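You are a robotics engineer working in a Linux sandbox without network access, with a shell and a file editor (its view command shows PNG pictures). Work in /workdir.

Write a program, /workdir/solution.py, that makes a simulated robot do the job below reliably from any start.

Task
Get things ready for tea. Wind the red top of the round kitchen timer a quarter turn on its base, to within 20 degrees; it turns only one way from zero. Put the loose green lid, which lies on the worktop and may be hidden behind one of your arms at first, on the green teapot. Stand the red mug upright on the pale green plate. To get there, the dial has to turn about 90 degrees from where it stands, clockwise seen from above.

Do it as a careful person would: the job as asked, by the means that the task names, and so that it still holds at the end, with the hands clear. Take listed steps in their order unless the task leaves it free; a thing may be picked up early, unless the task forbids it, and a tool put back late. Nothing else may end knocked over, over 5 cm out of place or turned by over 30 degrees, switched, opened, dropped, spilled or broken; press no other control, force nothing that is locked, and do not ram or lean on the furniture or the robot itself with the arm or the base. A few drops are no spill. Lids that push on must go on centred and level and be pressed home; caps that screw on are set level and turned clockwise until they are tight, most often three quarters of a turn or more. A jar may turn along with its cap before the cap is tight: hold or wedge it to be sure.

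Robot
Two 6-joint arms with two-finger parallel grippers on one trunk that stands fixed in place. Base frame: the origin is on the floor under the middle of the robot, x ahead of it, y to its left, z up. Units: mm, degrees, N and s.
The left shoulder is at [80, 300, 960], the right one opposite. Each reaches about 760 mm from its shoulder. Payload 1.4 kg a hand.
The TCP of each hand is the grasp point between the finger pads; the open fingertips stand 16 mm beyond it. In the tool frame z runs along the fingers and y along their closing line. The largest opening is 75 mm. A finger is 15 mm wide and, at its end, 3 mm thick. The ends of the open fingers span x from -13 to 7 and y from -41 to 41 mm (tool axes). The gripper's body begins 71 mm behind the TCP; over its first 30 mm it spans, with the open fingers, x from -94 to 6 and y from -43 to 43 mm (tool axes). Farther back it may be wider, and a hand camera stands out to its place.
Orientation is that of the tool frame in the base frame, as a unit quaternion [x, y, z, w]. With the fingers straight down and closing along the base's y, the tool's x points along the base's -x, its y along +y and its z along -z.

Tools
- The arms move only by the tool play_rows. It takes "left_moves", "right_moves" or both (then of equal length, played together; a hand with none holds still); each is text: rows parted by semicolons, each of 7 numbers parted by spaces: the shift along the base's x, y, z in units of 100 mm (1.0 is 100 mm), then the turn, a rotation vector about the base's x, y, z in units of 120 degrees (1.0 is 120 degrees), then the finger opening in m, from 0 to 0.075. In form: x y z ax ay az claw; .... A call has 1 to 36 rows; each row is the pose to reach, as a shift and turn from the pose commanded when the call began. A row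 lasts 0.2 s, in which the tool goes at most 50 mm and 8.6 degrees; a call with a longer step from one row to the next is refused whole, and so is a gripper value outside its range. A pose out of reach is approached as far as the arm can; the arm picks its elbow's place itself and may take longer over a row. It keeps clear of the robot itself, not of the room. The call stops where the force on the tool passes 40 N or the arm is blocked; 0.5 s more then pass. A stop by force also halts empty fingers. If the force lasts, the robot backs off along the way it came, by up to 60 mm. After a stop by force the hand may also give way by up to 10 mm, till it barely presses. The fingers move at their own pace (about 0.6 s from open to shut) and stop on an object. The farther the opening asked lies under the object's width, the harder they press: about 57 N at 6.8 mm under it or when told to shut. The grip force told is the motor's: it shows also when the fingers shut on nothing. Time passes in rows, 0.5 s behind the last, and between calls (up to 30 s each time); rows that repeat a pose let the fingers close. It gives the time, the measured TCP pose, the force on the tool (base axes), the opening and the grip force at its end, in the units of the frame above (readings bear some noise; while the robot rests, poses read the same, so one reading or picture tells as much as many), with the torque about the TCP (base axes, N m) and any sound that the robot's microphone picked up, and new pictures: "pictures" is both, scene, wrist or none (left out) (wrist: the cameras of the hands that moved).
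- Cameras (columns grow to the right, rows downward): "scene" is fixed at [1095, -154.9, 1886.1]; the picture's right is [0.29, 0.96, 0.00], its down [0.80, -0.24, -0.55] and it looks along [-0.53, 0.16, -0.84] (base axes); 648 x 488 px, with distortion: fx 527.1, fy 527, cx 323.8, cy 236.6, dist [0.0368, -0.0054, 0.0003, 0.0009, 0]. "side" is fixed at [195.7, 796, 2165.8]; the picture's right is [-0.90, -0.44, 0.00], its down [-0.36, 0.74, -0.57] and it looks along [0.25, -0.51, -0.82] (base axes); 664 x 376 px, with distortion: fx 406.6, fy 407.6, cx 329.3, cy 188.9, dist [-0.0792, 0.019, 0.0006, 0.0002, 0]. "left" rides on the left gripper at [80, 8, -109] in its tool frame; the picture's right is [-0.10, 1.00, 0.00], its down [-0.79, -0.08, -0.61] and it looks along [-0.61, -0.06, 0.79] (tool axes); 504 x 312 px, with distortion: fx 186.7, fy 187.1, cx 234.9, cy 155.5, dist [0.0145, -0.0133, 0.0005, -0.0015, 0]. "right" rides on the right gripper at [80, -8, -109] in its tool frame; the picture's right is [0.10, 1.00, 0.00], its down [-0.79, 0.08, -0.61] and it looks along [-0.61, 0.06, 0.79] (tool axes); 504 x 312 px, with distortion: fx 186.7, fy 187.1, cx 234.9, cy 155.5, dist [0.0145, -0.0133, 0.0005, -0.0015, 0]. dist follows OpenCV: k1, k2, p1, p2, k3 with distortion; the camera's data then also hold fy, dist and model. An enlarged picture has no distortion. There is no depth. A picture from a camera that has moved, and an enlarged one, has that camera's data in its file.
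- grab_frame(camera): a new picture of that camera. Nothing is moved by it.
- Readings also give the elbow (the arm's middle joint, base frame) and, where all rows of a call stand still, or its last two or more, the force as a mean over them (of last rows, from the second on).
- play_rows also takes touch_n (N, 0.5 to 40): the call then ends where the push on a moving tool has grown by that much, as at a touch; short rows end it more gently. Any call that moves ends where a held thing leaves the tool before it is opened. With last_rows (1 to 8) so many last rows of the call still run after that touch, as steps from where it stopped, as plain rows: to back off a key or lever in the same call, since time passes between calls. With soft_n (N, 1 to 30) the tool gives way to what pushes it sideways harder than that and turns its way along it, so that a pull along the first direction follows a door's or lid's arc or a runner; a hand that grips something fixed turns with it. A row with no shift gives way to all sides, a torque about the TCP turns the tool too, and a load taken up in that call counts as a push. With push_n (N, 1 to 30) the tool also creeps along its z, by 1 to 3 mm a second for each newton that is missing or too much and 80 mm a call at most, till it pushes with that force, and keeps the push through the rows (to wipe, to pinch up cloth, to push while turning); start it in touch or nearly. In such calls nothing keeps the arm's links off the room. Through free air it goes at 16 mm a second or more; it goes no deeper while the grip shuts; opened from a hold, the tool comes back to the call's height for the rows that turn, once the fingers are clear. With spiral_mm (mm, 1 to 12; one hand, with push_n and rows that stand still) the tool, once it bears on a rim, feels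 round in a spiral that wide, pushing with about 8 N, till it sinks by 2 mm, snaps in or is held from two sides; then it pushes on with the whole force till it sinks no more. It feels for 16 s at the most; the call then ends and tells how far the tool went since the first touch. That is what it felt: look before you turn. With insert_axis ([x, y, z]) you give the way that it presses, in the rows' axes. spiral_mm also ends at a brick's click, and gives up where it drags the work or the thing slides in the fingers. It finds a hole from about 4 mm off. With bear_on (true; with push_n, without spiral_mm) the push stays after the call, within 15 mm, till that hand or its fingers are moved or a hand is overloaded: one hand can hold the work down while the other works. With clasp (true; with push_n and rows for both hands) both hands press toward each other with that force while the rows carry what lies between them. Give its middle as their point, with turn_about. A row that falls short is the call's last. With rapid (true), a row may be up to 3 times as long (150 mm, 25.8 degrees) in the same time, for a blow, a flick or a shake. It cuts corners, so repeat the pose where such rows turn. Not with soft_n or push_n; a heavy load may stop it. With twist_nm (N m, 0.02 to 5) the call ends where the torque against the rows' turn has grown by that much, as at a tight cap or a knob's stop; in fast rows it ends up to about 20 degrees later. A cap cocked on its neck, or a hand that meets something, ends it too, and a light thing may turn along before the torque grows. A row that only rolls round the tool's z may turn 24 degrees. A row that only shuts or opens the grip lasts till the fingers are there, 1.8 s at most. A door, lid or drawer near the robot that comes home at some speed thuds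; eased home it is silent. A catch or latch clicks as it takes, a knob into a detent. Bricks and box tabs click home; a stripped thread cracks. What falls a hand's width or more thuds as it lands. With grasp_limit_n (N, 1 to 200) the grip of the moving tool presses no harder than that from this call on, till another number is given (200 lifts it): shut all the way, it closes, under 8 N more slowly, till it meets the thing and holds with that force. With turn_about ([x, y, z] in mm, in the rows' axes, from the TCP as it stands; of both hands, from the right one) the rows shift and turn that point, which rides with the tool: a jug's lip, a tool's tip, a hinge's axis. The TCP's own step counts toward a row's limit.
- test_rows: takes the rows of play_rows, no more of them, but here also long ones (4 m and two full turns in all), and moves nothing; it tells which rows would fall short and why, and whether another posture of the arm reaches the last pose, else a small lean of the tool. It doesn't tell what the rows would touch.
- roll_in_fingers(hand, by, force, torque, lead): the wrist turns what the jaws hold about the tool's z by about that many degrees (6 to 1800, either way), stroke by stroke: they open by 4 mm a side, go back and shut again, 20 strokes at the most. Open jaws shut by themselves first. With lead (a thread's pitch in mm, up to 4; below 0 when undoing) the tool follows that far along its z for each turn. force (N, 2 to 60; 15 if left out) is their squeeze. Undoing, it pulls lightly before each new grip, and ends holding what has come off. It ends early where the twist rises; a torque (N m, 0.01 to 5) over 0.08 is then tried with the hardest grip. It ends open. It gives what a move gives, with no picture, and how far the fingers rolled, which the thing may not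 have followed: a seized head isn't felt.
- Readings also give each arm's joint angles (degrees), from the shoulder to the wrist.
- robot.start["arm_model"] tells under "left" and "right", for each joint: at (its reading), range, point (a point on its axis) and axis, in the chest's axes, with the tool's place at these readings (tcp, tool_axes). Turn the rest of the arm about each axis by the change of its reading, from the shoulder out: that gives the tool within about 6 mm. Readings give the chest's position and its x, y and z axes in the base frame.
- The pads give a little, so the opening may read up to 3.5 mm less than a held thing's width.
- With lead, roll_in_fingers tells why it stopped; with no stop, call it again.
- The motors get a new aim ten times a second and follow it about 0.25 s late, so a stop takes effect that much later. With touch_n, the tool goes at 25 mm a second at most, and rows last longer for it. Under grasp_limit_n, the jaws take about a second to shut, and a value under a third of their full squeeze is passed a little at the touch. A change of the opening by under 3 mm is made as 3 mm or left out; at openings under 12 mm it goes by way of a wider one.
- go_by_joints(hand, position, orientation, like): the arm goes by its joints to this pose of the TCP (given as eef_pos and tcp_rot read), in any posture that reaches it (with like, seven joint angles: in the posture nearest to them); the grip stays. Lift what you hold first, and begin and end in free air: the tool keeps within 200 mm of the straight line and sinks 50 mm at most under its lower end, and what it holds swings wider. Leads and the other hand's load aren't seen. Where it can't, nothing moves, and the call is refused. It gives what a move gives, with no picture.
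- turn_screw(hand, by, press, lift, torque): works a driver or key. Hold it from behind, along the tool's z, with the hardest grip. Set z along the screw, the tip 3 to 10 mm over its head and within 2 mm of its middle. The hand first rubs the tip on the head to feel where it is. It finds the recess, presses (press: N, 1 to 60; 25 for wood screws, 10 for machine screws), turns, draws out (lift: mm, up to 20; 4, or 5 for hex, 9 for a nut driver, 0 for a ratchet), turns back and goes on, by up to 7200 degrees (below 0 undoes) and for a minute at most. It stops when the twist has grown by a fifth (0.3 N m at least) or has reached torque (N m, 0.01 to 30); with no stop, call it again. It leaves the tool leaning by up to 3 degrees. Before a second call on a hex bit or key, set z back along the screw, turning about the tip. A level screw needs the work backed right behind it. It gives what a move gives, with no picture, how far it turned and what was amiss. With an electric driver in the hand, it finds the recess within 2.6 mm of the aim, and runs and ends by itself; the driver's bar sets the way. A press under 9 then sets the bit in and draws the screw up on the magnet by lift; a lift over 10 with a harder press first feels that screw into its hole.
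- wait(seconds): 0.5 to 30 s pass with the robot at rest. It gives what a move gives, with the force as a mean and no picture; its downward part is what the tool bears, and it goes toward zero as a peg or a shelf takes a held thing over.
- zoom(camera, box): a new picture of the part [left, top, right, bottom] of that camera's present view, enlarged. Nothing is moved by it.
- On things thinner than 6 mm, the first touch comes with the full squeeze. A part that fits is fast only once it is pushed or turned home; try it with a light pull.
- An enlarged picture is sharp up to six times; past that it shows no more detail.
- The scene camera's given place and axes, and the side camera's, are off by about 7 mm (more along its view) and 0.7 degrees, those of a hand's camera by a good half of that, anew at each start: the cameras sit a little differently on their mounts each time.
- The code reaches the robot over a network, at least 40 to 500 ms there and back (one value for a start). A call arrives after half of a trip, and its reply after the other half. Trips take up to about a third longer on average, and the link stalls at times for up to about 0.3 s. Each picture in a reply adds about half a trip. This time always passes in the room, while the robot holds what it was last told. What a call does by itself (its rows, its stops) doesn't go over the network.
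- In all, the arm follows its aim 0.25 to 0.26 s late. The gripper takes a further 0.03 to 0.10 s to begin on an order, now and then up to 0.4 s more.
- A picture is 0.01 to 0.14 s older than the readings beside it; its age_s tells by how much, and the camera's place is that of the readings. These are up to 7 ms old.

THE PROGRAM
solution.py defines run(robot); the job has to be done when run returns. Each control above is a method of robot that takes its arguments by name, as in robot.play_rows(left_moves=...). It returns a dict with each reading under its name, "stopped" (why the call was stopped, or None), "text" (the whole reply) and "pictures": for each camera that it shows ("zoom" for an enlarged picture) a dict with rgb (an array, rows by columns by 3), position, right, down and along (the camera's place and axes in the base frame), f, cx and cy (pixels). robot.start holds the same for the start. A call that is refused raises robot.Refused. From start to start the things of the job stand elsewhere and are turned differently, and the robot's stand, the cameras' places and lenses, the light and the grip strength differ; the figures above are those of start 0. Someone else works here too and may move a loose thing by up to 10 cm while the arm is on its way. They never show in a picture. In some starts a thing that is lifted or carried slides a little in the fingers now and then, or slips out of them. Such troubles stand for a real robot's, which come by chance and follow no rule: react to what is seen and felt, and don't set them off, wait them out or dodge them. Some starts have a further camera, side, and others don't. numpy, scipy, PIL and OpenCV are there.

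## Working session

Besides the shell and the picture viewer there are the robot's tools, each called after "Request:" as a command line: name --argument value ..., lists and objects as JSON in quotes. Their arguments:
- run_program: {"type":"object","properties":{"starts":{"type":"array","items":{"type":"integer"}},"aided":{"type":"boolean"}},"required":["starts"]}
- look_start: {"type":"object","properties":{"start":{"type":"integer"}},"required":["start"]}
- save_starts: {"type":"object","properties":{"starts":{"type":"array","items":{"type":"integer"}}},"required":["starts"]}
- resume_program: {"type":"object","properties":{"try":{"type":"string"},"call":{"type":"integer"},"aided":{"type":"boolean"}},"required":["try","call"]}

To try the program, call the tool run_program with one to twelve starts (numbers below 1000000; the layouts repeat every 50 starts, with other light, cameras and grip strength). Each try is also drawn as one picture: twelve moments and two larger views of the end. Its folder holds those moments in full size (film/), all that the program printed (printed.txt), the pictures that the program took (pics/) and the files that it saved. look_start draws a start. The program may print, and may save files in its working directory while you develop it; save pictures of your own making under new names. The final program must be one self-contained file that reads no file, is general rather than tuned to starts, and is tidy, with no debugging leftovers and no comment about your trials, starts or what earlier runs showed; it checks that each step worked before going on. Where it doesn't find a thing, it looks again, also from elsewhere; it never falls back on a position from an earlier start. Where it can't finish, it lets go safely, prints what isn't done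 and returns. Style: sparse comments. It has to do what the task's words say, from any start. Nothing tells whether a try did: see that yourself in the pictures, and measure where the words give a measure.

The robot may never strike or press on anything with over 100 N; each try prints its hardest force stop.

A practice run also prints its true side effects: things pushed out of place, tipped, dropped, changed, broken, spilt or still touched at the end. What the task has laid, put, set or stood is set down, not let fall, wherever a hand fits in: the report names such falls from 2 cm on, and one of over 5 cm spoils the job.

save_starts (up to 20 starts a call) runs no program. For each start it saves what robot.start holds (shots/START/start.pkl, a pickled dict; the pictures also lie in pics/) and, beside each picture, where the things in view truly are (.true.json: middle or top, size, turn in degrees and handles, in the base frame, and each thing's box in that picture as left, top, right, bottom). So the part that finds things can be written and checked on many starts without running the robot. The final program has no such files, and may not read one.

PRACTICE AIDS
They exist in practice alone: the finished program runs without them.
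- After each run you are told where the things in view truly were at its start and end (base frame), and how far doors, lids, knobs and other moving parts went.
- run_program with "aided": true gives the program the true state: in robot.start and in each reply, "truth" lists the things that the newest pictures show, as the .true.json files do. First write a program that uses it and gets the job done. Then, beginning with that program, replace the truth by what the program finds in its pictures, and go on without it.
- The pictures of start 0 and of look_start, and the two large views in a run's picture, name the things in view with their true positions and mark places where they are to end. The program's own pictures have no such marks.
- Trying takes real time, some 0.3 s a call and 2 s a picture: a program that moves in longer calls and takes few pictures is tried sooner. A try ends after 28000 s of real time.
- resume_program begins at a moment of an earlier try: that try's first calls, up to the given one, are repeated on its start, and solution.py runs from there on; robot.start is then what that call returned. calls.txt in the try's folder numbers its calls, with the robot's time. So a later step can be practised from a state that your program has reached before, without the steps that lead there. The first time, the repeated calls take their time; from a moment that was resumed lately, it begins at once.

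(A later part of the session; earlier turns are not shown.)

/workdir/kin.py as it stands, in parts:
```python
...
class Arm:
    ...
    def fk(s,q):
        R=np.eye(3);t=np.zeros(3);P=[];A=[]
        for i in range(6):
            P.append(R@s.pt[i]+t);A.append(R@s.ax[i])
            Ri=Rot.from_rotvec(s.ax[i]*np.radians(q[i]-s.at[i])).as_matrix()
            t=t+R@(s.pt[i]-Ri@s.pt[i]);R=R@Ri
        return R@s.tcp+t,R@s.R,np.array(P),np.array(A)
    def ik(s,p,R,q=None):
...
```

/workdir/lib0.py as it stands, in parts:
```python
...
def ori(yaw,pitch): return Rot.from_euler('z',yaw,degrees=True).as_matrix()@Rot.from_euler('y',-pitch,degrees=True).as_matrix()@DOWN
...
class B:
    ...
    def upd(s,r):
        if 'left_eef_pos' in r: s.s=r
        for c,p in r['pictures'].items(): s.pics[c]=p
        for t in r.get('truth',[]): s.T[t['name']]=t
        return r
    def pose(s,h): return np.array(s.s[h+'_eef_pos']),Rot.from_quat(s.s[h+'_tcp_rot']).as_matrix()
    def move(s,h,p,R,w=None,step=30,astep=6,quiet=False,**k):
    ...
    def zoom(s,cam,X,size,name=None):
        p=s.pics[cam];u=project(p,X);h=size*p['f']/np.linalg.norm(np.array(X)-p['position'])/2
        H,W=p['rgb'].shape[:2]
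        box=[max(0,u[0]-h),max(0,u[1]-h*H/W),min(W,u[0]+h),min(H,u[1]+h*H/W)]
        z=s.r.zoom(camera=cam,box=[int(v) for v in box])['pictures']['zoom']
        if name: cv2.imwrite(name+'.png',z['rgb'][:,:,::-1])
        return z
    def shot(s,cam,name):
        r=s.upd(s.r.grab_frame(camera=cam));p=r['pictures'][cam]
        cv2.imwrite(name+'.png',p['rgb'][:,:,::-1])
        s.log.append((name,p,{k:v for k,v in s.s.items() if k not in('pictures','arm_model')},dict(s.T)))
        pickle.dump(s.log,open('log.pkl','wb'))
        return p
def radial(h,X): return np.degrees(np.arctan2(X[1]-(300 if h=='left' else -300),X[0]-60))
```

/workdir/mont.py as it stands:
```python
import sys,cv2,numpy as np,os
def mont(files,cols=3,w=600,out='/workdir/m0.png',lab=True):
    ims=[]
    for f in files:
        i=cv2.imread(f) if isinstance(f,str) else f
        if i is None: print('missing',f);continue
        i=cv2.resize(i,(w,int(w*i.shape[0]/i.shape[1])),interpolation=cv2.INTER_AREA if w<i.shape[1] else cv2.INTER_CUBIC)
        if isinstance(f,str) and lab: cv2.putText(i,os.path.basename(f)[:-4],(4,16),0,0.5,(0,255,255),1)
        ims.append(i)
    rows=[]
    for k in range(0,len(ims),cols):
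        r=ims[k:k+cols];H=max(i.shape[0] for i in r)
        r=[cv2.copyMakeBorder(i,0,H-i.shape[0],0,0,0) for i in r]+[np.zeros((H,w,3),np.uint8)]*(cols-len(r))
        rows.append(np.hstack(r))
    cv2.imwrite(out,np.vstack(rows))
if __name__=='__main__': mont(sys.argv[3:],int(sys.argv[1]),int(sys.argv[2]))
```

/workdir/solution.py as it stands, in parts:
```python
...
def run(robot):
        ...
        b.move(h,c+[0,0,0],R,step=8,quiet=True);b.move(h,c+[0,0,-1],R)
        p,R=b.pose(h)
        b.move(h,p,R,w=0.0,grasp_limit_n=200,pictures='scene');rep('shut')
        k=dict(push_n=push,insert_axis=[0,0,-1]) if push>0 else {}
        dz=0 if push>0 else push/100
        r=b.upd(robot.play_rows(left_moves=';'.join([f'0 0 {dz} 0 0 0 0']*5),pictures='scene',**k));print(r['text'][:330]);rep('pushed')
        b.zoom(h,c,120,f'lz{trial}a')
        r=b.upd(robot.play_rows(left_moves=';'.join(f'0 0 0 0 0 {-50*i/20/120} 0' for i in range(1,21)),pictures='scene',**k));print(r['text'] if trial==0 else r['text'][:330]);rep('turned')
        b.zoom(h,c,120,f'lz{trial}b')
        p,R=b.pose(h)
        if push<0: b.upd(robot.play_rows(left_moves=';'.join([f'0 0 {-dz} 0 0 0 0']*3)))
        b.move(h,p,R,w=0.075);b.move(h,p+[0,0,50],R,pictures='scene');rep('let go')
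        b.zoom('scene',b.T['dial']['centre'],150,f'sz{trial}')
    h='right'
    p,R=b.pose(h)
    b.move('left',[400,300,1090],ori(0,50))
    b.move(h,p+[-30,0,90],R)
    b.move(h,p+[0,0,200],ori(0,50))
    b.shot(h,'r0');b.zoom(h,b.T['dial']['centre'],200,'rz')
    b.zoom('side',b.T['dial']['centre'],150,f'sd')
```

Request:
run_program --starts '[0]' --aided true

```text
start 0: the program crashed; ended at 32 s after 21 calls; force stops 0; side effects: timer was pushed out of place; timer is still touched; timer/top is still touched; picture: runs/006_start0/film.png
truly, at the start (base frame, mm): dial middle [573.0, 76.0, 948.0], turned to 0.0 degrees (shut 0.0, open 355.0); teapot lid middle [663.0, -386.0, 920.0], turned -42.0 degrees; teapot middle [596.0, -163.0, 959.0], turned -17.0 degrees; mug middle [669.0, 229.0, 947.0], turned -91.0 degrees; side plate middle [624.0, 443.0, 910.0], turned -79.0 degrees; kitchen timer middle [573.0, 76.0, 917.0], turned -14.0 degrees; sponge middle [825.0, -207.0, 914.0]
truly, at the end (base frame, mm): dial middle [612.0, 39.0, 948.0], turned to 23.9 degrees (shut 0.0, open 355.0); teapot lid middle [663.0, -386.0, 920.0], turned -42.0 degrees; teapot middle [596.0, -163.0, 959.0], turned -17.0 degrees; mug middle [669.0, 229.0, 947.0], turned -91.0 degrees; side plate middle [624.0, 443.0, 910.0], turned -79.0 degrees; kitchen timer middle [612.0, 39.0, 917.0], turned -42.0 degrees; sponge middle [825.0, -207.0, 914.0]; cut glass carafe middle [944.0, -77.0, 994.0], turned -82.0 degrees; coupe glass middle [884.0, 271.0, 837.0], turned -90.0 degrees; spray rocker middle [897.0, 216.0, 1151.0], turned to 0.0 degrees (shut 12.0, open 0.0); spray head middle [913.0, 204.0, 1139.0], slid to -0.0 (shut 0.0, open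 150.0); jam spoon middle [874.0, 317.0, 764.0], turned -169.0 degrees; sink strainer middle [956.0, 229.0, 745.0], turned -90.0 degrees; strainer knob middle [956.0, 229.0, 747.0], slid to 0.0 (shut 0.0, open 4.0)
truly, parts that move: dial turns from 0 (shut) to 355 (open) degrees: 0 at the start, 0 to 25.1 on the way, 23.9 at the end; spray rocker turns from 12 (shut) to 0 (open) degrees: 0 at the start, 0 to 0 on the way, 0 at the end; spray head slides from 0 (shut) to 150 (open) mm: -0 at the start, -0 to -0 on the way, -0 at the end; strainer knob slides from 0 (shut) to 4 (open) mm: 0 at the start, 0 to 0 on the way, 0 at the end
0.0, 87.7, -7.6, 64.7, -18.0]
left_elbow: [227.0, 244.0, 1173.0]
right_eef_pos: [393.5, -297.6, 884.3]
right_tcp_rot: [-0.004, 1.0, 0.003, -0.007]
right_force: [-0.2, -0.3, 0.4]
right_torque: [-0.01, -0.01, 0.02]
right_gripper_width: 75.0
right_finger_force: 0.1
right_joint angles: [0.3, 26.9, 0.0, 93.4, 60.6, 89.6, -0.2]
right_elbow: [199.0, -298.8, 1196.0]
left joints allow a turn about the tool's z of: [100.0, -140.0]
chest position: [-0.1, -0.0, 960.2]
chest axes: [[1.0, 0.0, 0.0], [0.0, 1.0, 0.0], [0.0, 0.0, 1.0]]
stops so far: 1
stopped in row 20 (left hand): the arm was blocked; the commanded pose is now the measured one
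turned 25.1 {'centre': [612.0, 43.0, 921.0], 'yaw': -42.0, 'tilt': 8}
left to [610.9  54.  945.9] err [ 0.6  1.6 -0.8] [ 0.4 -0.   0.3] F [-1.0, 0.1, 0.1] [-0.05, 0.03, -0.01] w 75.0 0.0 None []
left to [610.9  54.  995.9] err [ -1.4   1.  -11.1] [0.6 0.7 0.1] F [0.2, -0.5, -2.6] [-0.01, -0.11, 0.02] w 75.0 0.1 None []
let go 24.8 {'centre': [610.0, 41.0, 917.0], 'yaw': -42.0, 'tilt': 0}
left to [610.  46. 947.] err [-0.2  0.5 -8.5] [0.2 0.6 0.1] F [-5.2, 1.8, -1.5] [-0.01, -0.07, -0.03] w 75.0 0.1 None []
left to [609.8  46.5 938.5] err [ 0.4 -0.2  0.5] [-0.1 -0.2 -0. ] F [0.8, 0.5, 0.2] [0.02, -0.15, 0.01] w 61.4 57.0 None []
shut 24.1 {'centre': [610.0, 40.0, 917.0], 'yaw': -42.0, 'tilt': 0}
clock: 32.0
left_eef_pos: [612.6, 46.4, 938.2]
left_tcp_rot: [-0.001, 0.903, 0.001, 0.431]
left_force: [5.1, -2.3, 2.6]
left_mean force: [5.22, -3.25, 3.69]
left_torque: [0.14, 0.16, 0.03]
left_gripper_width: 61.4
left_finger_force: 57.0
left_joint angles: [29.4, 46.6, 0.0, 60.3, 26.1, 112.7, 19.6]
left_elbow: [245.1, 196.1, 114
pushed 23.9 {'centre': [612.0, 39.0, 917.0], 'yaw': -42.0, 'tilt': 0}
Traceback (most recent call last):
  File "solution.py", line 63, in run
    b.zoom(h,c,120,f'lz{trial}a')
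    ~~~~~~^^^^^^^^^^^^^^^^^^^^^^^
  File "solution.py", line 35, in zoom
    z=s.r.zoom(camera=cam,box=[int(v) for v in box])['pictures']['zoom']
      ~~~~~~~~^^^^^^^^^^^^^^^^^^^^^^^^^^^^^^^^^^^^^^
Refused: 314 is not a number from 0 to 312
```

```bash
cd /workdir/runs/006_start0; grep -v -E "^(right_|chest|left_elbow|left_joint|left_tcp|right joints)" printed.txt; python3 ../../mont.py 4 450 lz0a.png lz0b.png lz2a.png lz2b.png sz0.png sz3.png rz.png sd.png
```

```text
left to [363.5 300.8 979.5] err [-0.9  0.8 -5.1] [0.  0.7 0.2] F [-1.1, -0.9, -2.9] [-0.03, -0.08, 0.02] w 75.0 0.0 None []
left to [ 393.5  300.8 1089.5] err [ 1.3 -0.4  5.6] [ 0.3 -0.1 -0. ] F [0.8, 0.0, 1.5] [0.03, 0.08, -0.02] w 75.0 0.1 None []
left to [573.  81. 947.] err [-1.3 -0.6 -1.2] [-0.   0.1 -0. ] F [-2.0, 2.4, 0.3] [0.03, 0.02, -0.03] w 75.0 0.0 None []
left to [571.7  80.4 945.8] err [0.  0.2 0. ] [ 0.1 -0.2  0.2] F [-1.1, 1.1, 1.2] [0.04, 0.13, 0.0] w 61.2 57.1 None []
shut 0.0 {'centre': [573.0, 74.0, 917.0], 'yaw': -14.0, 'tilt': 0}
clock: 13.7
left_eef_pos: [580.3, 80.4, 944.4]
left_force: [0.3, -0.6, 6.4]
left_mean force: [-0.18, -0.41, 6.73]
left_torque: [0.15, 0.24, -0.03]
left_gripper_width: 61.2
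left_finger_force: 57.1
pushed 6.1 {'centre': [582.0, 73.0, 918.0], 'yaw': -8.0, 'tilt': 1}
clock: 19.3
left_eef_pos: [610.9, 54.0, 945.9]
left_force: [-1.2, 1.2, 0.3]
left_torque: [-0.08, 0.05, -0.01]
left_gripper_width: 61.2
left_finger_force: 56.7
left joints allow a turn about the tool's z of: [100.0, -140.0]
stops so far: 1
stopped in row 20 (left hand): the arm was blocked; the commanded pose is now the measured one
turned 25.1 {'centre': [612.0, 43.0, 921.0], 'yaw': -42.0, 'tilt': 8}
left to [610.9  54.  945.9] err [ 0.6  1.6 -0.8] [ 0.4 -0.   0.3] F [-1.0, 0.1, 0.1] [-0.05, 0.03, -0.01] w 75.0 0.0 None []
left to [610.9  54.  995.9] err [ -1.4   1.  -11.1] [0.6 0.7 0.1] F [0.2, -0.5, -2.6] [-0.01, -0.11, 0.02] w 75.0 0.1 None []
let go 24.8 {'centre': [610.0, 41.0, 917.0], 'yaw': -42.0, 'tilt': 0}
left to [610.  46. 947.] err [-0.2  0.5 -8.5] [0.2 0.6 0.1] F [-5.2, 1.8, -1.5] [-0.01, -0.07, -0.03] w 75.0 0.1 None []
left to [609.8  46.5 938.5] err [ 0.4 -0.2  0.5] [-0.1 -0.2 -0. ] F [0.8, 0.5, 0.2] [0.02, -0.15, 0.01] w 61.4 57.0 None []
shut 24.1 {'centre': [610.0, 40.0, 917.0], 'yaw': -42.0, 'tilt': 0}
clock: 32.0
left_eef_pos: [612.6, 46.4, 938.2]
left_force: [5.1, -2.3, 2.6]
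left_mean force: [5.22, -3.25, 3.69]
left_torque: [0.14, 0.16, 0.03]
left_gripper_width: 61.4
left_finger_force: 57.0
pushed 23.9 {'centre': [612.0, 39.0, 917.0], 'yaw': -42.0, 'tilt': 0}
Traceback (most recent call last):
  File "solution.py", line 63, in run
    b.zoom(h,c,120,f'lz{trial}a')
    ~~~~~~^^^^^^^^^^^^^^^^^^^^^^^
  File "solution.py", line 35, in zoom
    z=s.r.zoom(camera=cam,box=[int(v) for v in box])['pictures']['zoom']
      ~~~~~~~~^^^^^^^^^^^^^^^^^^^^^^^^^^^^^^^^^^^^^^
Refused: 314 is not a number from 0 to 312
missing lz2a.png
missing lz2b.png
missing sz3.png
missing rz.png
missing sd.png[ WARN:0@0.012] global loadsave.cpp:275 findDecoder imread_('lz2a.png'): can't open/read file: check file path/integrity
[ WARN:0@0.012] global loadsave.cpp:275 findDecoder imread_('lz2b.png'): can't open/read file: check file path/integrity
[ WARN:0@0.019] global loadsave.cpp:275 findDecoder imread_('sz3.png'): can't open/read file: check file path/integrity
[ WARN:0@0.019] global loadsave.cpp:275 findDecoder imread_('rz.png'): can't open/read file: check file path/integrity
[ WARN:0@0.019] global loadsave.cpp:275 findDecoder imread_('sd.png'): can't open/read file: check file path/integrity
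```

View /workdir/m0.png

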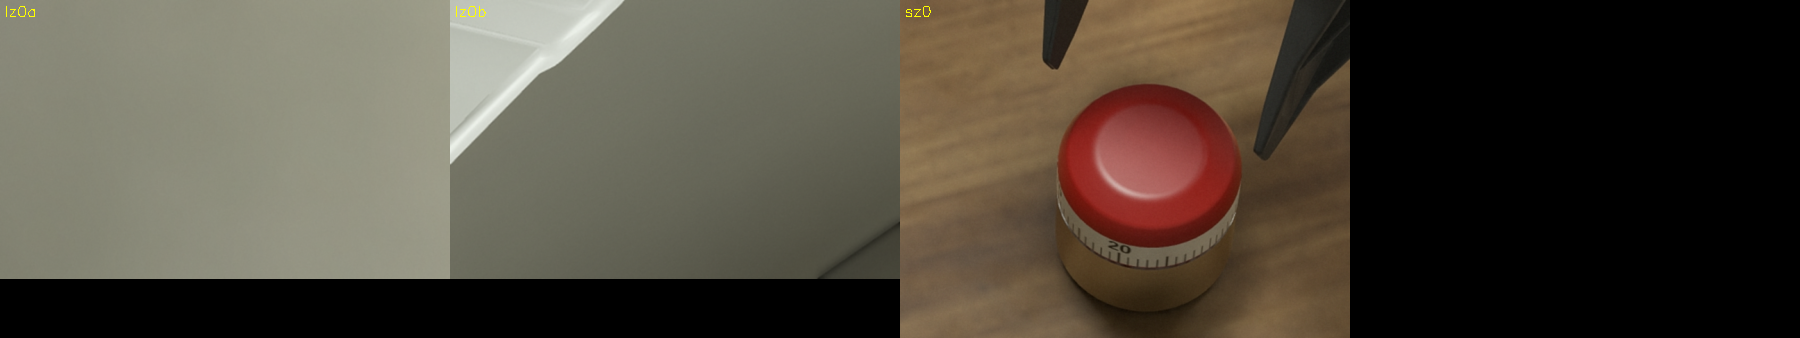

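```bash
cd /workdir; cat >> lib0.py <<'E'
def wz(b,h,name):
    z=b.r.zoom(camera=h,box=[160,40,330,170])['pictures']['zoom'];cv2.imwrite(name+'.png',z['rgb'][:,:,::-1]);return z
E
cat > exp2.py <<'E'
def run(robot):
    b=B(robot)
    h='left'
    p,R=b.pose(h)
    b.move(h,p+[-30,0,90],R,quiet=True)
    b.move(h,p+[0,0,200],ori(0,50),quiet=True)
    def rep(t):
        r=b.s
        print(t,b.T['dial']['now'],*[b.T['kitchen timer'][k] for k in ['centre','yaw','tilt']],'|',r['left_eef_pos'],r['left_force'],r['left_torque'],r['stopped'])
    for trial,push in enumerate([10,20,30]):
        c=np.array(b.T['dial']['centre']);y0=radial(h,c);yaw=y0+25;R=ori(yaw,50)
        c=c+[0,5,0]
        b.move(h,c+[0,0,40],R,quiet=True);b.move(h,c+[0,0,40],R,quiet=True)
        b.move(h,c+[0,0,0],R,step=8,quiet=True);b.move(h,c+[0,0,-1],R,quiet=True)
        p,R=b.pose(h)
        b.move(h,p,R,w=0.0,grasp_limit_n=200,pictures='scene',quiet=True);rep('shut')
        wz(b,h,f'lz{trial}a')
        for k in range(push//5):
            r=b.upd(robot.play_rows(left_moves=';'.join([f'0 0 -0.05 0 0 0 0']*2),pictures='scene'));rep('pushed')
        wz(b,h,f'lz{trial}b')
        for k in range(5):
            r=b.upd(robot.play_rows(left_moves=';'.join(f'0 0 0 0 0 {-10*i/4/120} 0' for i in range(1,5)),pictures='scene'));rep('turned')
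        wz(b,h,f'lz{trial}c')
        p,R=b.pose(h)
        b.upd(robot.play_rows(left_moves=';'.join([f'0 0 {push/100} 0 0 0 0']*3),pictures='scene'));rep('eased')
        p,R=b.pose(h)
        b.move(h,p,R,w=0.075,quiet=True);b.move(h,p+[0,0,50],R,pictures='scene',quiet=True);rep('let go')
        b.zoom('scene',b.T['dial']['centre'],150,f'sz{trial}')
    h='right'
    p,R=b.pose(h)
    b.move('left',[400,300,1090],ori(0,50),quiet=True)
    b.move(h,p+[-30,0,90],R,quiet=True)
    b.move(h,p+[0,0,200],ori(30,50),quiet=True)
    b.shot(h,'r0');b.zoom(h,b.T['dial']['centre'],200,'rz')
    b.zoom('side',b.T['dial']['centre'],150,f'sd')
E
cat lib0.py exp2.py > solution.py
```

```text
(no output)
```

Request:
run_program --starts '[0]' --aided true

```text
start 0: the program ran to its end; ended at 89 s after 71 calls; force stops 0; side effects: timer was pushed out of place; picture: runs/007_start0/film.png
truly, at the start (base frame, mm): dial middle [573.0, 76.0, 948.0], turned to 0.0 degrees (shut 0.0, open 355.0); teapot lid middle [663.0, -386.0, 920.0], turned -42.0 degrees; teapot middle [596.0, -163.0, 959.0], turned -17.0 degrees; mug middle [669.0, 229.0, 947.0], turned -91.0 degrees; side plate middle [624.0, 443.0, 910.0], turned -79.0 degrees; kitchen timer middle [573.0, 76.0, 917.0], turned -14.0 degrees; sponge middle [825.0, -207.0, 914.0]
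truly, at the end (base frame, mm): dial middle [572.0, 38.0, 948.0], turned to 80.1 degrees (shut 0.0, open 355.0); teapot lid middle [663.0, -386.0, 920.0], turned -42.0 degrees; teapot middle [596.0, -163.0, 959.0], turned -17.0 degrees; mug middle [669.0, 229.0, 947.0], turned -91.0 degrees; side plate middle [624.0, 443.0, 910.0], turned -79.0 degrees; kitchen timer middle [572.0, 38.0, 917.0], turned -84.0 degrees
truly, parts that move: dial turns from 0 (shut) to 355 (open) degrees: 0 at the start, 0 to 81.3 on the way, 80.1 at the end; spray rocker turns from 12 (shut) to 0 (open) degrees: 0 at the start, 0 to 0 on the way, 0 at the end; spray head slides from 0 (shut) to 150 (open) mm: -0 at the start, -0 to -0 on the way, -0 at the end
.0] -42.0 1 | [575.6, 67.1, 942.3] [3.3, -2.0, 4.8] [0.03, 0.25, -0.02] None
pushed 22.7 [578.0, 60.0, 918.0] -42.0 1 | [577.9, 66.2, 942.4] [1.4, -2.2, 5.3] [0.03, 0.3, -0.02] None
pushed 22.7 [580.0, 59.0, 918.0] -42.0 2 | [579.9, 65.6, 942.1] [2.6, -1.2, 5.4] [0.04, 0.29, 0.01] None
turned 22.0 [581.0, 53.0, 918.0] -52.0 2 | [581.8, 61.8, 941.6] [2.3, -2.4, 5.5] [0.11, 0.2, 0.1] None
turned 23.5 [581.0, 48.0, 918.0] -61.0 2 | [581.9, 58.4, 941.7] [0.6, 0.1, 3.2] [0.07, 0.16, 0.05] None
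turned 30.0 [580.0, 47.0, 918.0] -65.0 2 | [582.0, 57.2, 942.3] [-0.3, -1.9, 2.9] [-0.05, 0.14, 0.1] None
turned 40.1 [580.0, 47.0, 919.0] -65.0 3 | [581.5, 56.9, 943.2] [-3.9, 0.2, 1.4] [-0.11, -0.03, 0.12] None
turned 50.0 [579.0, 46.0, 919.0] -65.0 4 | [581.4, 56.8, 944.6] [-3.5, 0.6, 1.7] [-0.09, -0.03, 0.08] None
eased 50.0 [571.0, 54.0, 919.0] -65.0 4 | [574.4, 62.3, 945.8] [-5.6, 1.0, 0.5] [-0.13, -0.04, 0.01] None
let go 49.6 [571.0, 53.0, 917.0] -65.0 0 | [573.5, 63.7, 983.0] [-2.4, -1.0, -2.7] [-0.11, -0.08, 0.02] None
shut 48.9 [571.0, 50.0, 917.0] -66.0 0 | [571.2, 57.5, 945.0] [-1.8, -0.7, 1.4] [0.03, 0.09, 0.05] None
pushed 48.8 [572.0, 49.0, 917.0] -66.0 0 | [571.5, 57.2, 944.9] [0.8, -1.2, 4.0] [0.05, 0.24, 0.05] None
pushed 48.7 [574.0, 49.0, 918.0] -66.0 1 | [573.1, 56.0, 944.7] [1.0, -0.4, 3.7] [0.06, 0.27, -0.01] None
pushed 49.1 [577.0, 47.0, 918.0] -66.0 2 | [576.0, 54.9, 944.7] [0.5, 0.1, 4.9] [0.07, 0.31, 0.01] None
pushed 49.0 [579.0, 47.0, 918.0] -66.0 2 | [577.2, 54.7, 944.6] [-0.8, 0.2, 5.8] [0.07, 0.31, 0.03] None
pushed 49.0 [582.0, 46.0, 919.0] -66.0 3 | [579.7, 53.4, 944.8] [1.7, -1.3, 6.6] [0.08, 0.34, 0.01] None
pushed 49.0 [583.0, 45.0, 919.0] -66.0 3 | [581.5, 53.4, 944.4] [1.0, -1.4, 6.9] [0.16, 0.28, 0.0] None
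turned 51.3 [584.0, 40.0, 918.0] -73.0 2 | [583.4, 50.0, 943.1] [0.9, -2.7, 6.9] [0.14, 0.27, 0.14] None
turned 54.2 [584.0, 36.0, 918.0] -81.0 2 | [584.1, 47.5, 943.3] [0.4, -1.8, 6.8] [0.03, 0.23, 0.09] None
turned 61.2 [584.0, 35.0, 918.0] -84.0 3 | [584.1, 46.1, 943.8] [-6.4, 2.0, 2.7] [-0.09, 0.08, 0.07] None
turned 71.0 [584.0, 34.0, 919.0] -84.0 4 | [583.8, 45.7, 945.1] [-5.4, 0.5, 1.9] [-0.15, 0.0, 0.13] None
turned 80.1 [584.0, 34.0, 920.0] -85.0 5 | [583.9, 45.5, 946.6] [-0.3, 0.0, 3.7] [-0.11, 0.05, 0.08] None
eased 81.3 [572.0, 40.0, 919.0] -84.0 4 | [574.2, 49.8, 948.2] [-3.3, -0.5, 0.0] [-0.17, -0.09, 0.06] None
let go 81.0 [572.0, 38.0, 917.0] -84.0 0 | [572.9, 53.6, 984.4] [9.3, -3.0, 0.5] [0.0, 0.12, 0.01] None
```

```bash
cd /workdir/runs/007_start0; head -22 printed.txt; python3 ../../mont.py 4 450 lz0a.png lz0c.png lz2a.png lz2c.png sz0.png sz2.png rz.png sd.png
```

```text
shut 0.0 [573.0, 75.0, 917.0] -14.0 0 | [572.6, 81.7, 945.3] [-0.9, 1.3, 1.0] [0.03, 0.12, -0.02] None
pushed -0.0 [573.0, 75.0, 917.0] -14.0 0 | [572.8, 81.0, 945.0] [1.0, 0.3, 4.1] [0.02, 0.27, -0.01] None
pushed 0.0 [576.0, 74.0, 918.0] -14.0 1 | [574.7, 80.6, 944.9] [2.2, -0.9, 5.0] [0.06, 0.29, 0.0] None
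turned 0.4 [579.0, 68.0, 918.0] -23.0 2 | [578.4, 76.5, 945.0] [1.4, -1.9, 2.9] [0.03, 0.22, 0.08] None
turned 2.3 [580.0, 64.0, 918.0] -32.0 2 | [580.0, 73.5, 944.8] [2.9, -2.7, 3.2] [-0.02, 0.23, 0.1] None
turned 5.9 [580.0, 60.0, 918.0] -38.0 3 | [580.2, 71.2, 945.4] [2.8, -2.7, 3.0] [-0.01, 0.11, 0.08] None
turned 14.3 [578.0, 62.0, 919.0] -40.0 4 | [578.0, 72.2, 946.4] [-5.7, 1.3, 0.1] [-0.12, -0.04, 0.06] None
turned 23.9 [577.0, 62.0, 919.0] -40.0 4 | [577.9, 72.5, 947.5] [-4.6, -0.2, 1.2] [-0.06, -0.04, 0.11] None
eased 24.2 [573.0, 64.0, 919.0] -40.0 3 | [574.4, 74.4, 948.0] [-5.1, -0.8, 0.2] [-0.08, -0.08, 0.09] None
let go 23.8 [573.0, 63.0, 917.0] -41.0 0 | [574.5, 75.7, 983.0] [1.8, -0.3, -1.1] [-0.07, -0.08, -0.04] None
shut 23.1 [573.0, 62.0, 917.0] -41.0 0 | [573.5, 67.9, 942.9] [-1.0, 0.7, 0.2] [0.01, 0.02, 0.05] None
pushed 23.0 [573.0, 62.0, 917.0] -41.0 0 | [573.5, 67.7, 942.7] [1.9, -0.1, 3.6] [0.05, 0.2, 0.0] None
pushed 22.8 [575.0, 61.0, 917.0] -42.0 1 | [575.6, 67.1, 942.3] [3.3, -2.0, 4.8] [0.03, 0.25, -0.02] None
pushed 22.7 [578.0, 60.0, 918.0] -42.0 1 | [577.9, 66.2, 942.4] [1.4, -2.2, 5.3] [0.03, 0.3, -0.02] None
pushed 22.7 [580.0, 59.0, 918.0] -42.0 2 | [579.9, 65.6, 942.1] [2.6, -1.2, 5.4] [0.04, 0.29, 0.01] None
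turned 22.0 [581.0, 53.0, 918.0] -52.0 2 | [581.8, 61.8, 941.6] [2.3, -2.4, 5.5] [0.11, 0.2, 0.1] None
turned 23.5 [581.0, 48.0, 918.0] -61.0 2 | [581.9, 58.4, 941.7] [0.6, 0.1, 3.2] [0.07, 0.16, 0.05] None
turned 30.0 [580.0, 47.0, 918.0] -65.0 2 | [582.0, 57.2, 942.3] [-0.3, -1.9, 2.9] [-0.05, 0.14, 0.1] None
turned 40.1 [580.0, 47.0, 919.0] -65.0 3 | [581.5, 56.9, 943.2] [-3.9, 0.2, 1.4] [-0.11, -0.03, 0.12] None
turned 50.0 [579.0, 46.0, 919.0] -65.0 4 | [581.4, 56.8, 944.6] [-3.5, 0.6, 1.7] [-0.09, -0.03, 0.08] None
eased 50.0 [571.0, 54.0, 919.0] -65.0 4 | [574.4, 62.3, 945.8] [-5.6, 1.0, 0.5] [-0.13, -0.04, 0.01] None
let go 49.6 [571.0, 53.0, 917.0] -65.0 0 | [573.5, 63.7, 983.0] [-2.4, -1.0, -2.7] [-0.11, -0.08, 0.02] None
```

View /workdir/m0.png

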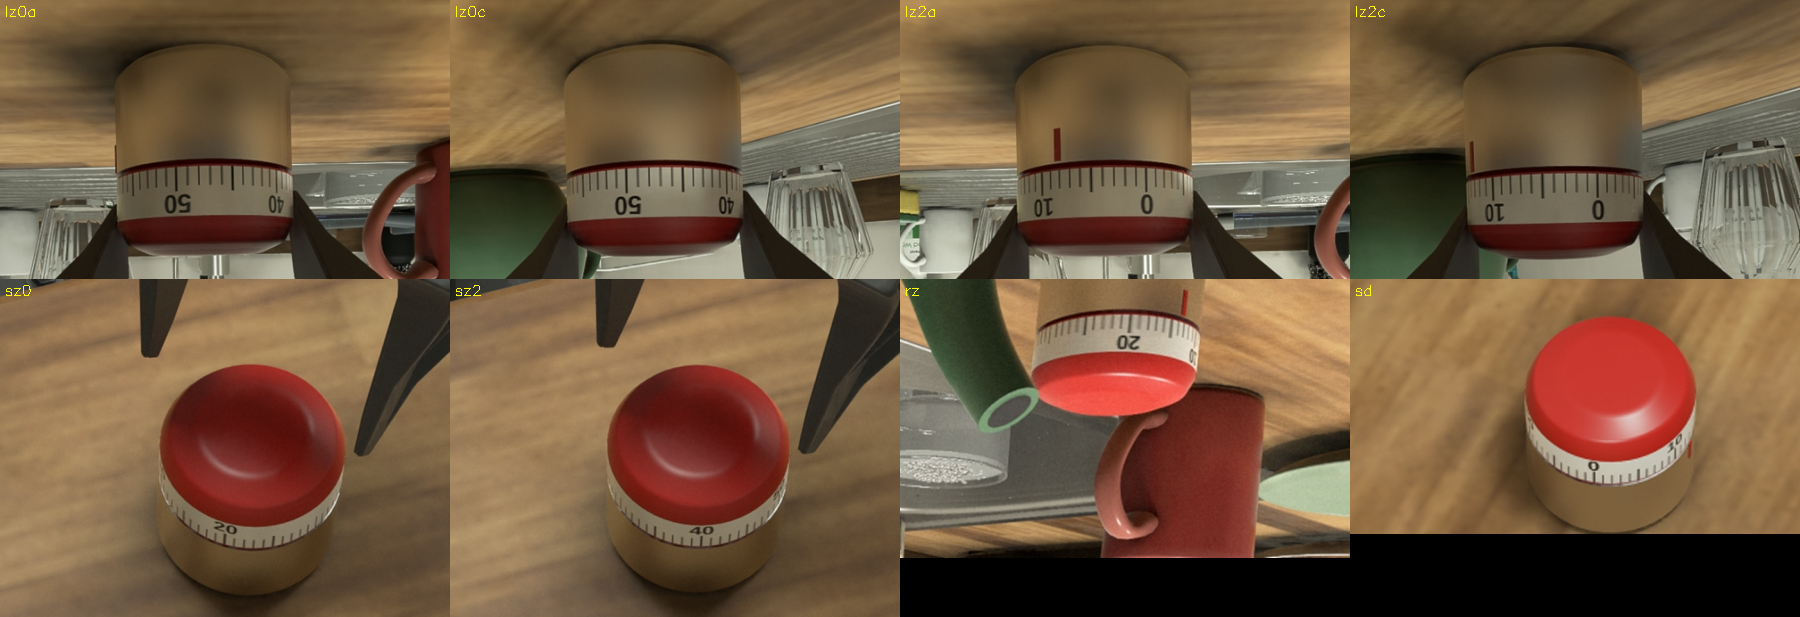

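```bash
cd /workdir; cat > exp3.py <<'E'
def run(robot):
    b=B(robot);rng=np.random.default_rng(1)
    log=[];cum={h:[np.zeros(3),np.eye(3)] for h in ['left','right']}
    def rows(mv,n,hold=0):
        k={}
        for h,(d,a) in mv.items():
            fr=[i/n for i in range(1,n+1)]+[1]*hold
            k[h+'_moves']=';'.join(' '.join(f'{v:.6f}' for v in [*(d*f/100),*(a*f/120),0.075]) for f in fr)
            cum[h]=[cum[h][0]+d,Rot.from_rotvec(np.radians(a)).as_matrix()@cum[h][1]]
        r=b.upd(robot.play_rows(**k))
        log.append(({h:[c[0].copy(),c[1].copy()] for h,c in cum.items()},{k:v for k,v in r.items() if k not in('pictures','truth')},n,hold))
    H=['left','right'];Z=np.zeros(3)
    rows({h:(np.array([-30,0,90.]),Z) for h in H},4)
    rows({h:(np.array([60,0,110.]),np.array([0,-50.,0])) for h in H},8)
    rows({h:(np.array([100,0,0.]),Z) for h in H},4)
    off={h:np.zeros(6) for h in H}
    for i in range(110):
        sc=[1,.3,.1][i%3] if i<80 else .15
        mv={}
        for h in H:
            d=sc*rng.normal(size=6)*[25,25,12,4,4,8]-off[h]*(.7 if sc==1 else .1)
            d[2]=max(d[2],-15-off[h][2])
            off[h]+=d;mv[h]=(d[:3],d[3:])
        n=int(max(1,*[np.ceil(max(np.linalg.norm(m[0])/15,np.linalg.norm(m[1])/4)) for m in mv.values()]))
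        rows(mv,n,hold=i%2)
        if i%10==9: rows({h:(Z,Z) for h in H},3)
    pickle.dump((robot.start['arm_model'],robot.start['chest position'],{k:v for k,v in robot.start.items() if k not in('pictures','truth')},log),open('id.pkl','wb'))
E
cat lib0.py exp3.py > solution.py
```

```text
(no output)
```

Request:
run_program --starts '[0,7]' --aided true

```text
start 0: the program ran to its end; ended at 151 s after 124 calls; force stops 0; side effects: none; picture: runs/008_start0/film.png
truly, at the start (base frame, mm): dial middle [573.0, 76.0, 948.0], turned to 0.0 degrees (shut 0.0, open 355.0); teapot lid middle [663.0, -386.0, 920.0], turned -42.0 degrees; teapot middle [596.0, -163.0, 959.0], turned -17.0 degrees; mug middle [669.0, 229.0, 947.0], turned -91.0 degrees; side plate middle [624.0, 443.0, 910.0], turned -79.0 degrees; kitchen timer middle [573.0, 76.0, 917.0], turned -14.0 degrees; sponge middle [825.0, -207.0, 914.0]
truly, at the end (base frame, mm): dial middle [573.0, 76.0, 948.0], turned to 0.0 degrees (shut 0.0, open 355.0); teapot lid middle [663.0, -386.0, 920.0], turned -42.0 degrees; teapot middle [596.0, -163.0, 959.0], turned -17.0 degrees; mug middle [669.0, 229.0, 947.0], turned -91.0 degrees; side plate middle [624.0, 443.0, 910.0], turned -79.0 degrees; kitchen timer middle [573.0, 76.0, 917.0], turned -14.0 degrees; sponge middle [825.0, -207.0, 914.0]; spray rocker middle [897.0, 216.0, 1151.0], turned to 0.0 degrees (shut 12.0, open 0.0); spray head middle [913.0, 204.0, 1139.0], slid to -0.0 (shut 0.0, open 150.0); greasy plate middle [795.0, -570.0, 910.0], turned -90.0 degrees
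truly, parts that move: dial turns from 0 (shut) to 355 (open) degrees: 0 at the start, 0 to 0 on the way, 0 at the end; spray rocker turns from 12 (shut) to 0 (open) degrees: 0 at the start, 0 to 0 on the way, 0 at the end; spray head slides from 0 (shut) to 150 (open) mm: -0 at the start, -0 to -0 on the way, -0 at the end

start 7: the program ran to its end; ended at 139 s after 124 calls; force stops 0; side effects: none; picture: runs/008_start7/film.png
truly, at the start (base frame, mm): dial middle [629.0, 95.0, 948.0], turned to 0.0 degrees (shut 0.0, open 355.0); teapot lid middle [655.0, -402.0, 920.0], turned 81.0 degrees; teapot middle [617.0, -184.0, 959.0], turned -18.0 degrees; mug middle [570.0, 200.0, 947.0], turned -178.0 degrees; side plate middle [619.0, 381.0, 910.0], turned 95.0 degrees; kitchen timer middle [629.0, 95.0, 917.0], turned -84.0 degrees
truly, at the end (base frame, mm): dial middle [629.0, 95.0, 948.0], turned to 0.0 degrees (shut 0.0, open 355.0); teapot lid middle [655.0, -402.0, 920.0], turned 81.0 degrees; teapot middle [617.0, -184.0, 959.0], turned -18.0 degrees; mug middle [570.0, 200.0, 947.0], turned -178.0 degrees; side plate middle [619.0, 381.0, 910.0], turned 95.0 degrees; kitchen timer middle [629.0, 95.0, 917.0], turned -84.0 degrees; spray rocker middle [897.0, 216.0, 1151.0], turned to 0.0 degrees (shut 12.0, open 0.0); sponge middle [825.0, -121.0, 914.0]; spray head middle [913.0, 204.0, 1139.0], slid to -0.0 (shut 0.0, open 150.0); greasy plate middle [795.0, -570.0, 910.0], turned -90.0 degrees; coupe glass middle [884.0, 271.0, 837.0], turned -90.0 degrees
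truly, parts that move: dial turns from 0 (shut) to 355 (open) degrees: 0 at the start, 0 to 0 on the way, 0 at the end; spray rocker turns from 12 (shut) to 0 (open) degrees: 0 at the start, 0 to 0 on the way, 0 at the end; spray head slides from 0 (shut) to 150 (open) mm: -0 at the start, -0 to -0 on the way, -0 at the end
```

```bash
cd /workdir; ls runs; cat > ana3.py <<'E'
import sys,pickle,numpy as np
from kin import *
np.set_printoptions(precision=2,suppress=True,linewidth=200)
for f in sys.argv[1:]:
  am,ch,s0,log=pickle.load(open(f+'/id.pkl','rb'))
  for h in ['left','right']:
    a=Arm(am[h],np.array(ch));u,_,v=np.linalg.svd(a.R);a.R=u@v
    p0=np.array(s0[h+'_eef_pos']);R0=Rot.from_quat(s0[h+'_tcp_rot']).as_matrix()
    QC=[];Q=[];TAU=[];FE=[]
    for cum,r,n,hold in log:
        q=np.array(r[h+'_joint angles'])[[0,1,3,4,5,6]]
        p,R,P,A=a.fk(q);FE.append(p-r[h+'_eef_pos'])
        q,_,_=a.ik(np.array(r[h+'_eef_pos']),Rot.from_quat(r[h+'_tcp_rot']).as_matrix(),q)
        qc,e,m=a.ik(p0+cum[h][0],cum[h][1]@R0,q)
        J=np.vstack([np.cross(A,p-P).T/1000,A.T])
        TAU.append(J.T@np.r_[r[h+'_force'],r[h+'_torque']]);QC.append(qc);Q.append(q)
    QC,Q,TAU,FE=map(np.array,(QC,Q,TAU,FE));E=QC-Q
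    print(f,h,'fk err',FE.mean(0),FE.std(0),[r['stopped'] for _,r,_,_ in log if r['stopped']])
    dQ=np.diff(Q,axis=0);dC=np.diff(QC,axis=0)
    for i in range(6):
        k,c=np.polyfit(np.radians(E[3:,i]),TAU[3:,i],1)
        up=dQ[:,i]>.15;dn=dQ[:,i]<-.15
        print(' J',i+1,'k %.1f c %.2f res %.2f'%(-k,c,np.std(TAU[3:,i]-k*np.radians(E[3:,i])-c)),'lag up %.2f+-%.2f dn %.2f+-%.2f'%(E[1:][up,i].mean(),E[1:][up,i].std(),E[1:][dn,i].mean(),E[1:][dn,i].std()),'range',E[3:,i].min().round(2),E[3:,i].max().round(2))
    if h=='left' and f==sys.argv[1]:
        for j in list(range(3,16))+list(range(92,104)): print(log[j][2:],dC[j-1],dQ[j-1],E[j])
E
python3 ana3.py runs/008_start0 runs/009_start7
```

```text
003_start0
004_start0
005_start0
006_start0
007_start0
008_start0
008_start7
runs/008_start0 left fk err [-0.11  0.01  0.19] [0.18 0.29 0.32] []
 J 1 k 68.2 c 0.02 res 0.29 lag up 0.20+-0.11 dn -0.13+-0.12 range -0.35 0.49
 J 2 k -48.3 c 0.20 res 0.54 lag up 0.57+-0.24 dn -0.55+-0.30 range -1.33 1.06
 J 3 k 110.0 c -0.10 res 1.25 lag up 0.17+-0.44 dn -0.53+-0.41 range -1.46 1.0
 J 4 k -39.9 c 0.06 res 1.14 lag up 0.51+-0.30 dn -0.28+-0.37 range -0.88 1.13
 J 5 k -5.4 c 0.01 res 0.11 lag up 0.33+-0.20 dn -0.30+-0.17 range -0.64 0.79
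 J 6 k 8.2 c -0.02 res 0.06 lag up 0.29+-0.14 dn -0.37+-0.15 range -0.74 0.59
(2, 0) [ -4.16   6.14 -10.73   8.29  -3.87   3.32] [ -4.03   6.36 -11.16   7.67  -3.6    2.83] [-0.01  0.73 -0.73  0.38 -0.31  0.59]
(1, 1) [ 0.65 -2.12  3.38 -1.59  0.56 -1.15] [ 0.37 -1.18  3.27 -1.34  0.3  -0.3 ] [ 0.27 -0.22 -0.61  0.13 -0.05 -0.27]
(1, 0) [ 0.99 -2.04  2.79 -1.03  0.8   0.49] [ 0.98 -1.83  1.68 -0.25  0.28  0.01] [ 0.29 -0.43  0.49 -0.65  0.47  0.21]
(4, 1) [  7.14  -8.05  13.32 -12.2    2.04  -2.42] [  7.14  -8.32  13.75 -12.28   2.07  -1.84] [ 0.3  -0.16  0.06 -0.57  0.44 -0.38]
(1, 0) [-2.38  2.25 -3.46  2.47 -3.06 -1.13] [-2.04  1.14 -2.44  1.38 -2.39 -1.01] [-0.04  0.95 -0.95  0.52 -0.24 -0.5 ]
(1, 1) [-0.62  0.41 -0.32  0.26 -0.54 -0.05] [-0.58  0.61 -0.53  0.24 -0.5  -0.21] [-0.09  0.74 -0.74  0.54 -0.27 -0.34]
(3, 0) [ -6.28  -1.83   0.74   3.13  -7.97 -13.14] [ -6.15  -0.61   0.08   2.66  -7.74 -12.92] [-0.22 -0.48 -0.08  1.01 -0.49 -0.56]
(2, 1) [ 0.06  2.27 -2.28  0.4   1.75  1.87] [-0.02  1.2  -1.69  0.97  0.85  1.08] [-0.14  0.59 -0.66  0.44  0.41  0.23]
(1, 0) [ 0.68 -0.2   0.79 -1.    1.76  1.76] [ 0.45  0.04  0.07 -0.47  1.97  1.99] [ 0.09  0.35  0.06 -0.09  0.2  -0.01]
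(4, 1) [  5.08  11.91 -13.04   0.93  13.14  12.87] [  4.97  12.01 -13.07   1.03  13.03  12.51] [ 0.2   0.25  0.09 -0.19  0.32  0.35]
(3, 0) [-0.  0. -0.  0. -0.  0.] [ 0.04  0.01 -0.04  0.03  0.18  0.08] [ 0.15  0.24  0.13 -0.22  0.14  0.27]
(2, 0) [ 1.12  4.77 -7.02  5.33 -0.9  -1.52] [ 1.02  4.64 -6.86  5.02 -0.6  -1.  ] [ 0.25  0.37 -0.02  0.09 -0.16 -0.25]
(1, 1) [-0.58 -1.87  2.55 -1.05 -1.42 -0.63] [-0.31 -0.42  2.   -0.63 -1.33 -0.71] [-0.02 -1.08  0.53 -0.33 -0.25 -0.18]
(1, 1) [ 1.29 -1.27  1.09 -0.02  2.39  0.66] [ 1.27 -0.22  0.3   0.04  1.49  0.11] [ 0.3  -1.13  1.   -0.08  0.35  0.22]
(1, 0) [ 0.25 -0.24  1.08 -2.16  2.37  2.32] [ 0.35 -0.54  1.26 -1.63  2.5   2.34] [ 0.2  -0.83  0.82 -0.61  0.22  0.2 ]
(1, 1) [ 0.59 -2.42  3.12 -0.98  1.69  0.67] [ 0.36 -2.42  3.39 -1.23  1.34  0.41] [ 0.43 -0.83  0.55 -0.36  0.58  0.46]
(1, 0) [-0.64 -0.9   2.   -2.01 -1.72 -2.54] [-0.14 -0.97  1.95 -1.93 -1.17 -1.81] [-0.07 -0.76  0.59 -0.44  0.03 -0.27]
(1, 1) [ 0.35  2.12 -2.33 -0.06  0.22 -0.57] [ 0.1   1.37 -2.03 -0.31 -0.07 -0.42] [ 0.17 -0.01  0.29 -0.19  0.32 -0.42]
(2, 0) [ 0.23  2.51 -3.77  2.1  -0.37 -1.3 ] [ 0.33  1.88 -2.54  1.06  0.1  -1.26] [ 0.07  0.62 -0.94  0.84 -0.14 -0.46]
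(1, 1) [-0.58  0.57 -1.19  1.08 -1.25 -0.42] [-0.35  0.48 -0.99  0.83 -1.22 -0.44] [-0.16  0.71 -1.15  1.09 -0.17 -0.44]
(1, 0) [ 0.15 -1.87  2.9  -2.31  1.65  0.81] [-0.01 -0.74  2.16 -1.46  0.81  0.13] [-0.   -0.42 -0.41  0.24  0.68  0.24]
(1, 1) [ 0.1  -0.63  0.36  0.18 -0.85 -0.97] [ 0.14 -0.28 -0.14  0.16 -0.04 -0.2 ] [-0.05 -0.76  0.09  0.25 -0.12 -0.54]
(3, 0) [ 0. -0.  0. -0.  0.  0.] [ 0.02 -0.    0.   -0.    0.01  0.01] [-0.06 -0.76  0.09  0.25 -0.14 -0.55]
(1, 0) [ 0.69  0.22 -0.39  0.86  0.36  0.23] [ 0.41 -0.34  0.29  0.04  0.12 -0.15] [ 0.22 -0.21 -0.59  1.07  0.1  -0.17]
(1, 1) [-0.24 -0.52  1.51 -1.2  -0.17 -0.17] [-0.06 -0.47  1.39 -0.3   0.02  0.01] [ 0.04 -0.26 -0.47  0.17 -0.09 -0.35]
runs/008_start0 right fk err [-0.16  0.07  0.21] [0.16 0.27 0.34] []
 J 1 k 52.0 c -0.06 res 0.31 lag up 0.13+-0.15 dn -0.23+-0.16 range -0.59 0.39
 J 2 k -45.5 c 0.13 res 0.61 lag up 0.41+-0.28 dn -0.65+-0.25 range -1.03 0.99
 J 3 k 132.4 c 0.12 res 1.19 lag up 0.37+-0.36 dn -0.34+-0.39 range -1.08 1.08
 J 4 k -45.7 c 0.15 res 1.18 lag up 0.28+-0.29 dn -0.45+-0.35 range -1.3 0.86
 J 5 k -5.8 c 0.01 res 0.12 lag up 0.27+-0.25 dn -0.27+-0.26 range -0.88 0.71
 J 6 k 8.0 c -0.01 res 0.06 lag up 0.23+-0.16 dn -0.27+-0.16 range -0.74 0.52Traceback (most recent call last):
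  File "/workdir/ana3.py", line 5, in <module>
    am,ch,s0,log=pickle.load(open(f+'/id.pkl','rb'))
                             ~~~~^^^^^^^^^^^^^^^^^^
FileNotFoundError: [Errno 2] No such file or directory: 'runs/009_start7/id.pkl'
```

```bash
cd /workdir; sed -n '1,/^if __name__/p' kin.py | grep -v "^if __name__" > kin0.py; cat > exp4.py <<'E'
np.set_printoptions(precision=2,suppress=True,linewidth=200)
def run(robot):
    b=B(robot);rng=np.random.default_rng(1)
    h='right';a=Arm(robot.start['arm_model'][h],np.array(robot.start['chest position']));u,_,v=np.linalg.svd(a.R);a.R=u@v
    C=list(b.pose(h));log=[]
    def qm():
        return a.ik(*b.pose(h),np.array(b.s[h+'_joint angles'])[[0,1,3,4,5,6]])[0]
    def play(poses,w=0,**k):
        rows=';'.join(' '.join(f'{v:.6f}' for v in [*((p-C[0])/100),*(np.degrees(Rot.from_matrix(R@C[1].T).as_rotvec())/120),w]) for p,R in poses)
        r=b.upd(robot.play_rows(**{h+'_moves':rows},**k));C[:]=poses[-1]
        if r['stopped']: print(r['stopped']);C[:]=b.pose(h)
        return r
    def line(p,R,n):
        d=Rot.from_matrix(R@C[1].T).as_rotvec()
        return [(C[0]+(p-C[0])*i/n,Rot.from_rotvec(d*i/n).as_matrix()@C[1]) for i in range(1,n+1)]
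    play(line(C[0]+[-30,0,90],C[1],4));play(line(np.array([420,-400,1090]),ori(-10,50),10))
    P0=np.array([560,-430,990.]);R0=ori(-15,50)
    play(line(P0,R0,8));q0=qm()
    # positioning trials
    for mode in ['plain','slow','lag','dither']:
        errs=[];qe=[]
        for i in range(16):
            sc=[12,4][i%2]
            p=(P0 if i%2==0 else b.pose(h)[0])+rng.normal(size=3)*sc
            q=qm();qt=a.ik(p,R0,q)[0]
            if mode=='plain': play(line(p,R0,2))
            if mode=='slow': play(line(p,R0,8))
            if mode=='lag':
                L=np.array([.2,.7,.55,.55,.35,.35]);d=qt-q
                pp,RR,_,_=a.fk(qt+L*np.clip(d/.1,-1,1));play(line(pp,RR,6))
            if mode=='dither':
                L=np.array([.2,.7,-.6,.55,.35,.35])
                poses=line(p,R0,2)+[a.fk(qt+L*m*(-1)**j)[:2] for j,m in enumerate([2.2,2,1.8,1.6,1.4,1.2,1,.8,.6,0])]
                play(poses)
            errs.append(b.pose(h)[0]-p);qe.append((qt-qm())*np.sign(qt-q))
        print(mode,np.mean(errs,0),np.std(errs,0),'joint lag',np.mean(qe,0),np.std(qe,0))
    # pressing
    P=np.array([560,-430,925.]);play(line(P,R0,8))
    def rep(t):
        q=qm();qc=a.ik(C[0],C[1],q)[0];p,R,Pj,A=a.fk(q);r=b.s
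        F=np.array(r.get(h+'_mean force',r[h+'_force']));J=np.cross(A,p+R[:,2]*14-Pj)/1000
        print(t,p,'F',F,r[h+'_torque'],'e',qc-q,'tau',-J@F)
    for i in range(10):
        play(line(C[0]-[0,0,6],R0,2)+[(C[0]-[0,0,6],R0)]*3);rep('down')
    t=R0[:,1]
    for s in [1,1,1,-1,-1,-1,-1,-1,-1]:
        play(line(C[0]+t*s*5,R0,2)+[(C[0]+t*s*5,R0)]*3);rep('side')
    play(line(P0,R0,6))
E
cat kin0.py lib0.py exp4.py > solution.py
```

```text
(no output)
```

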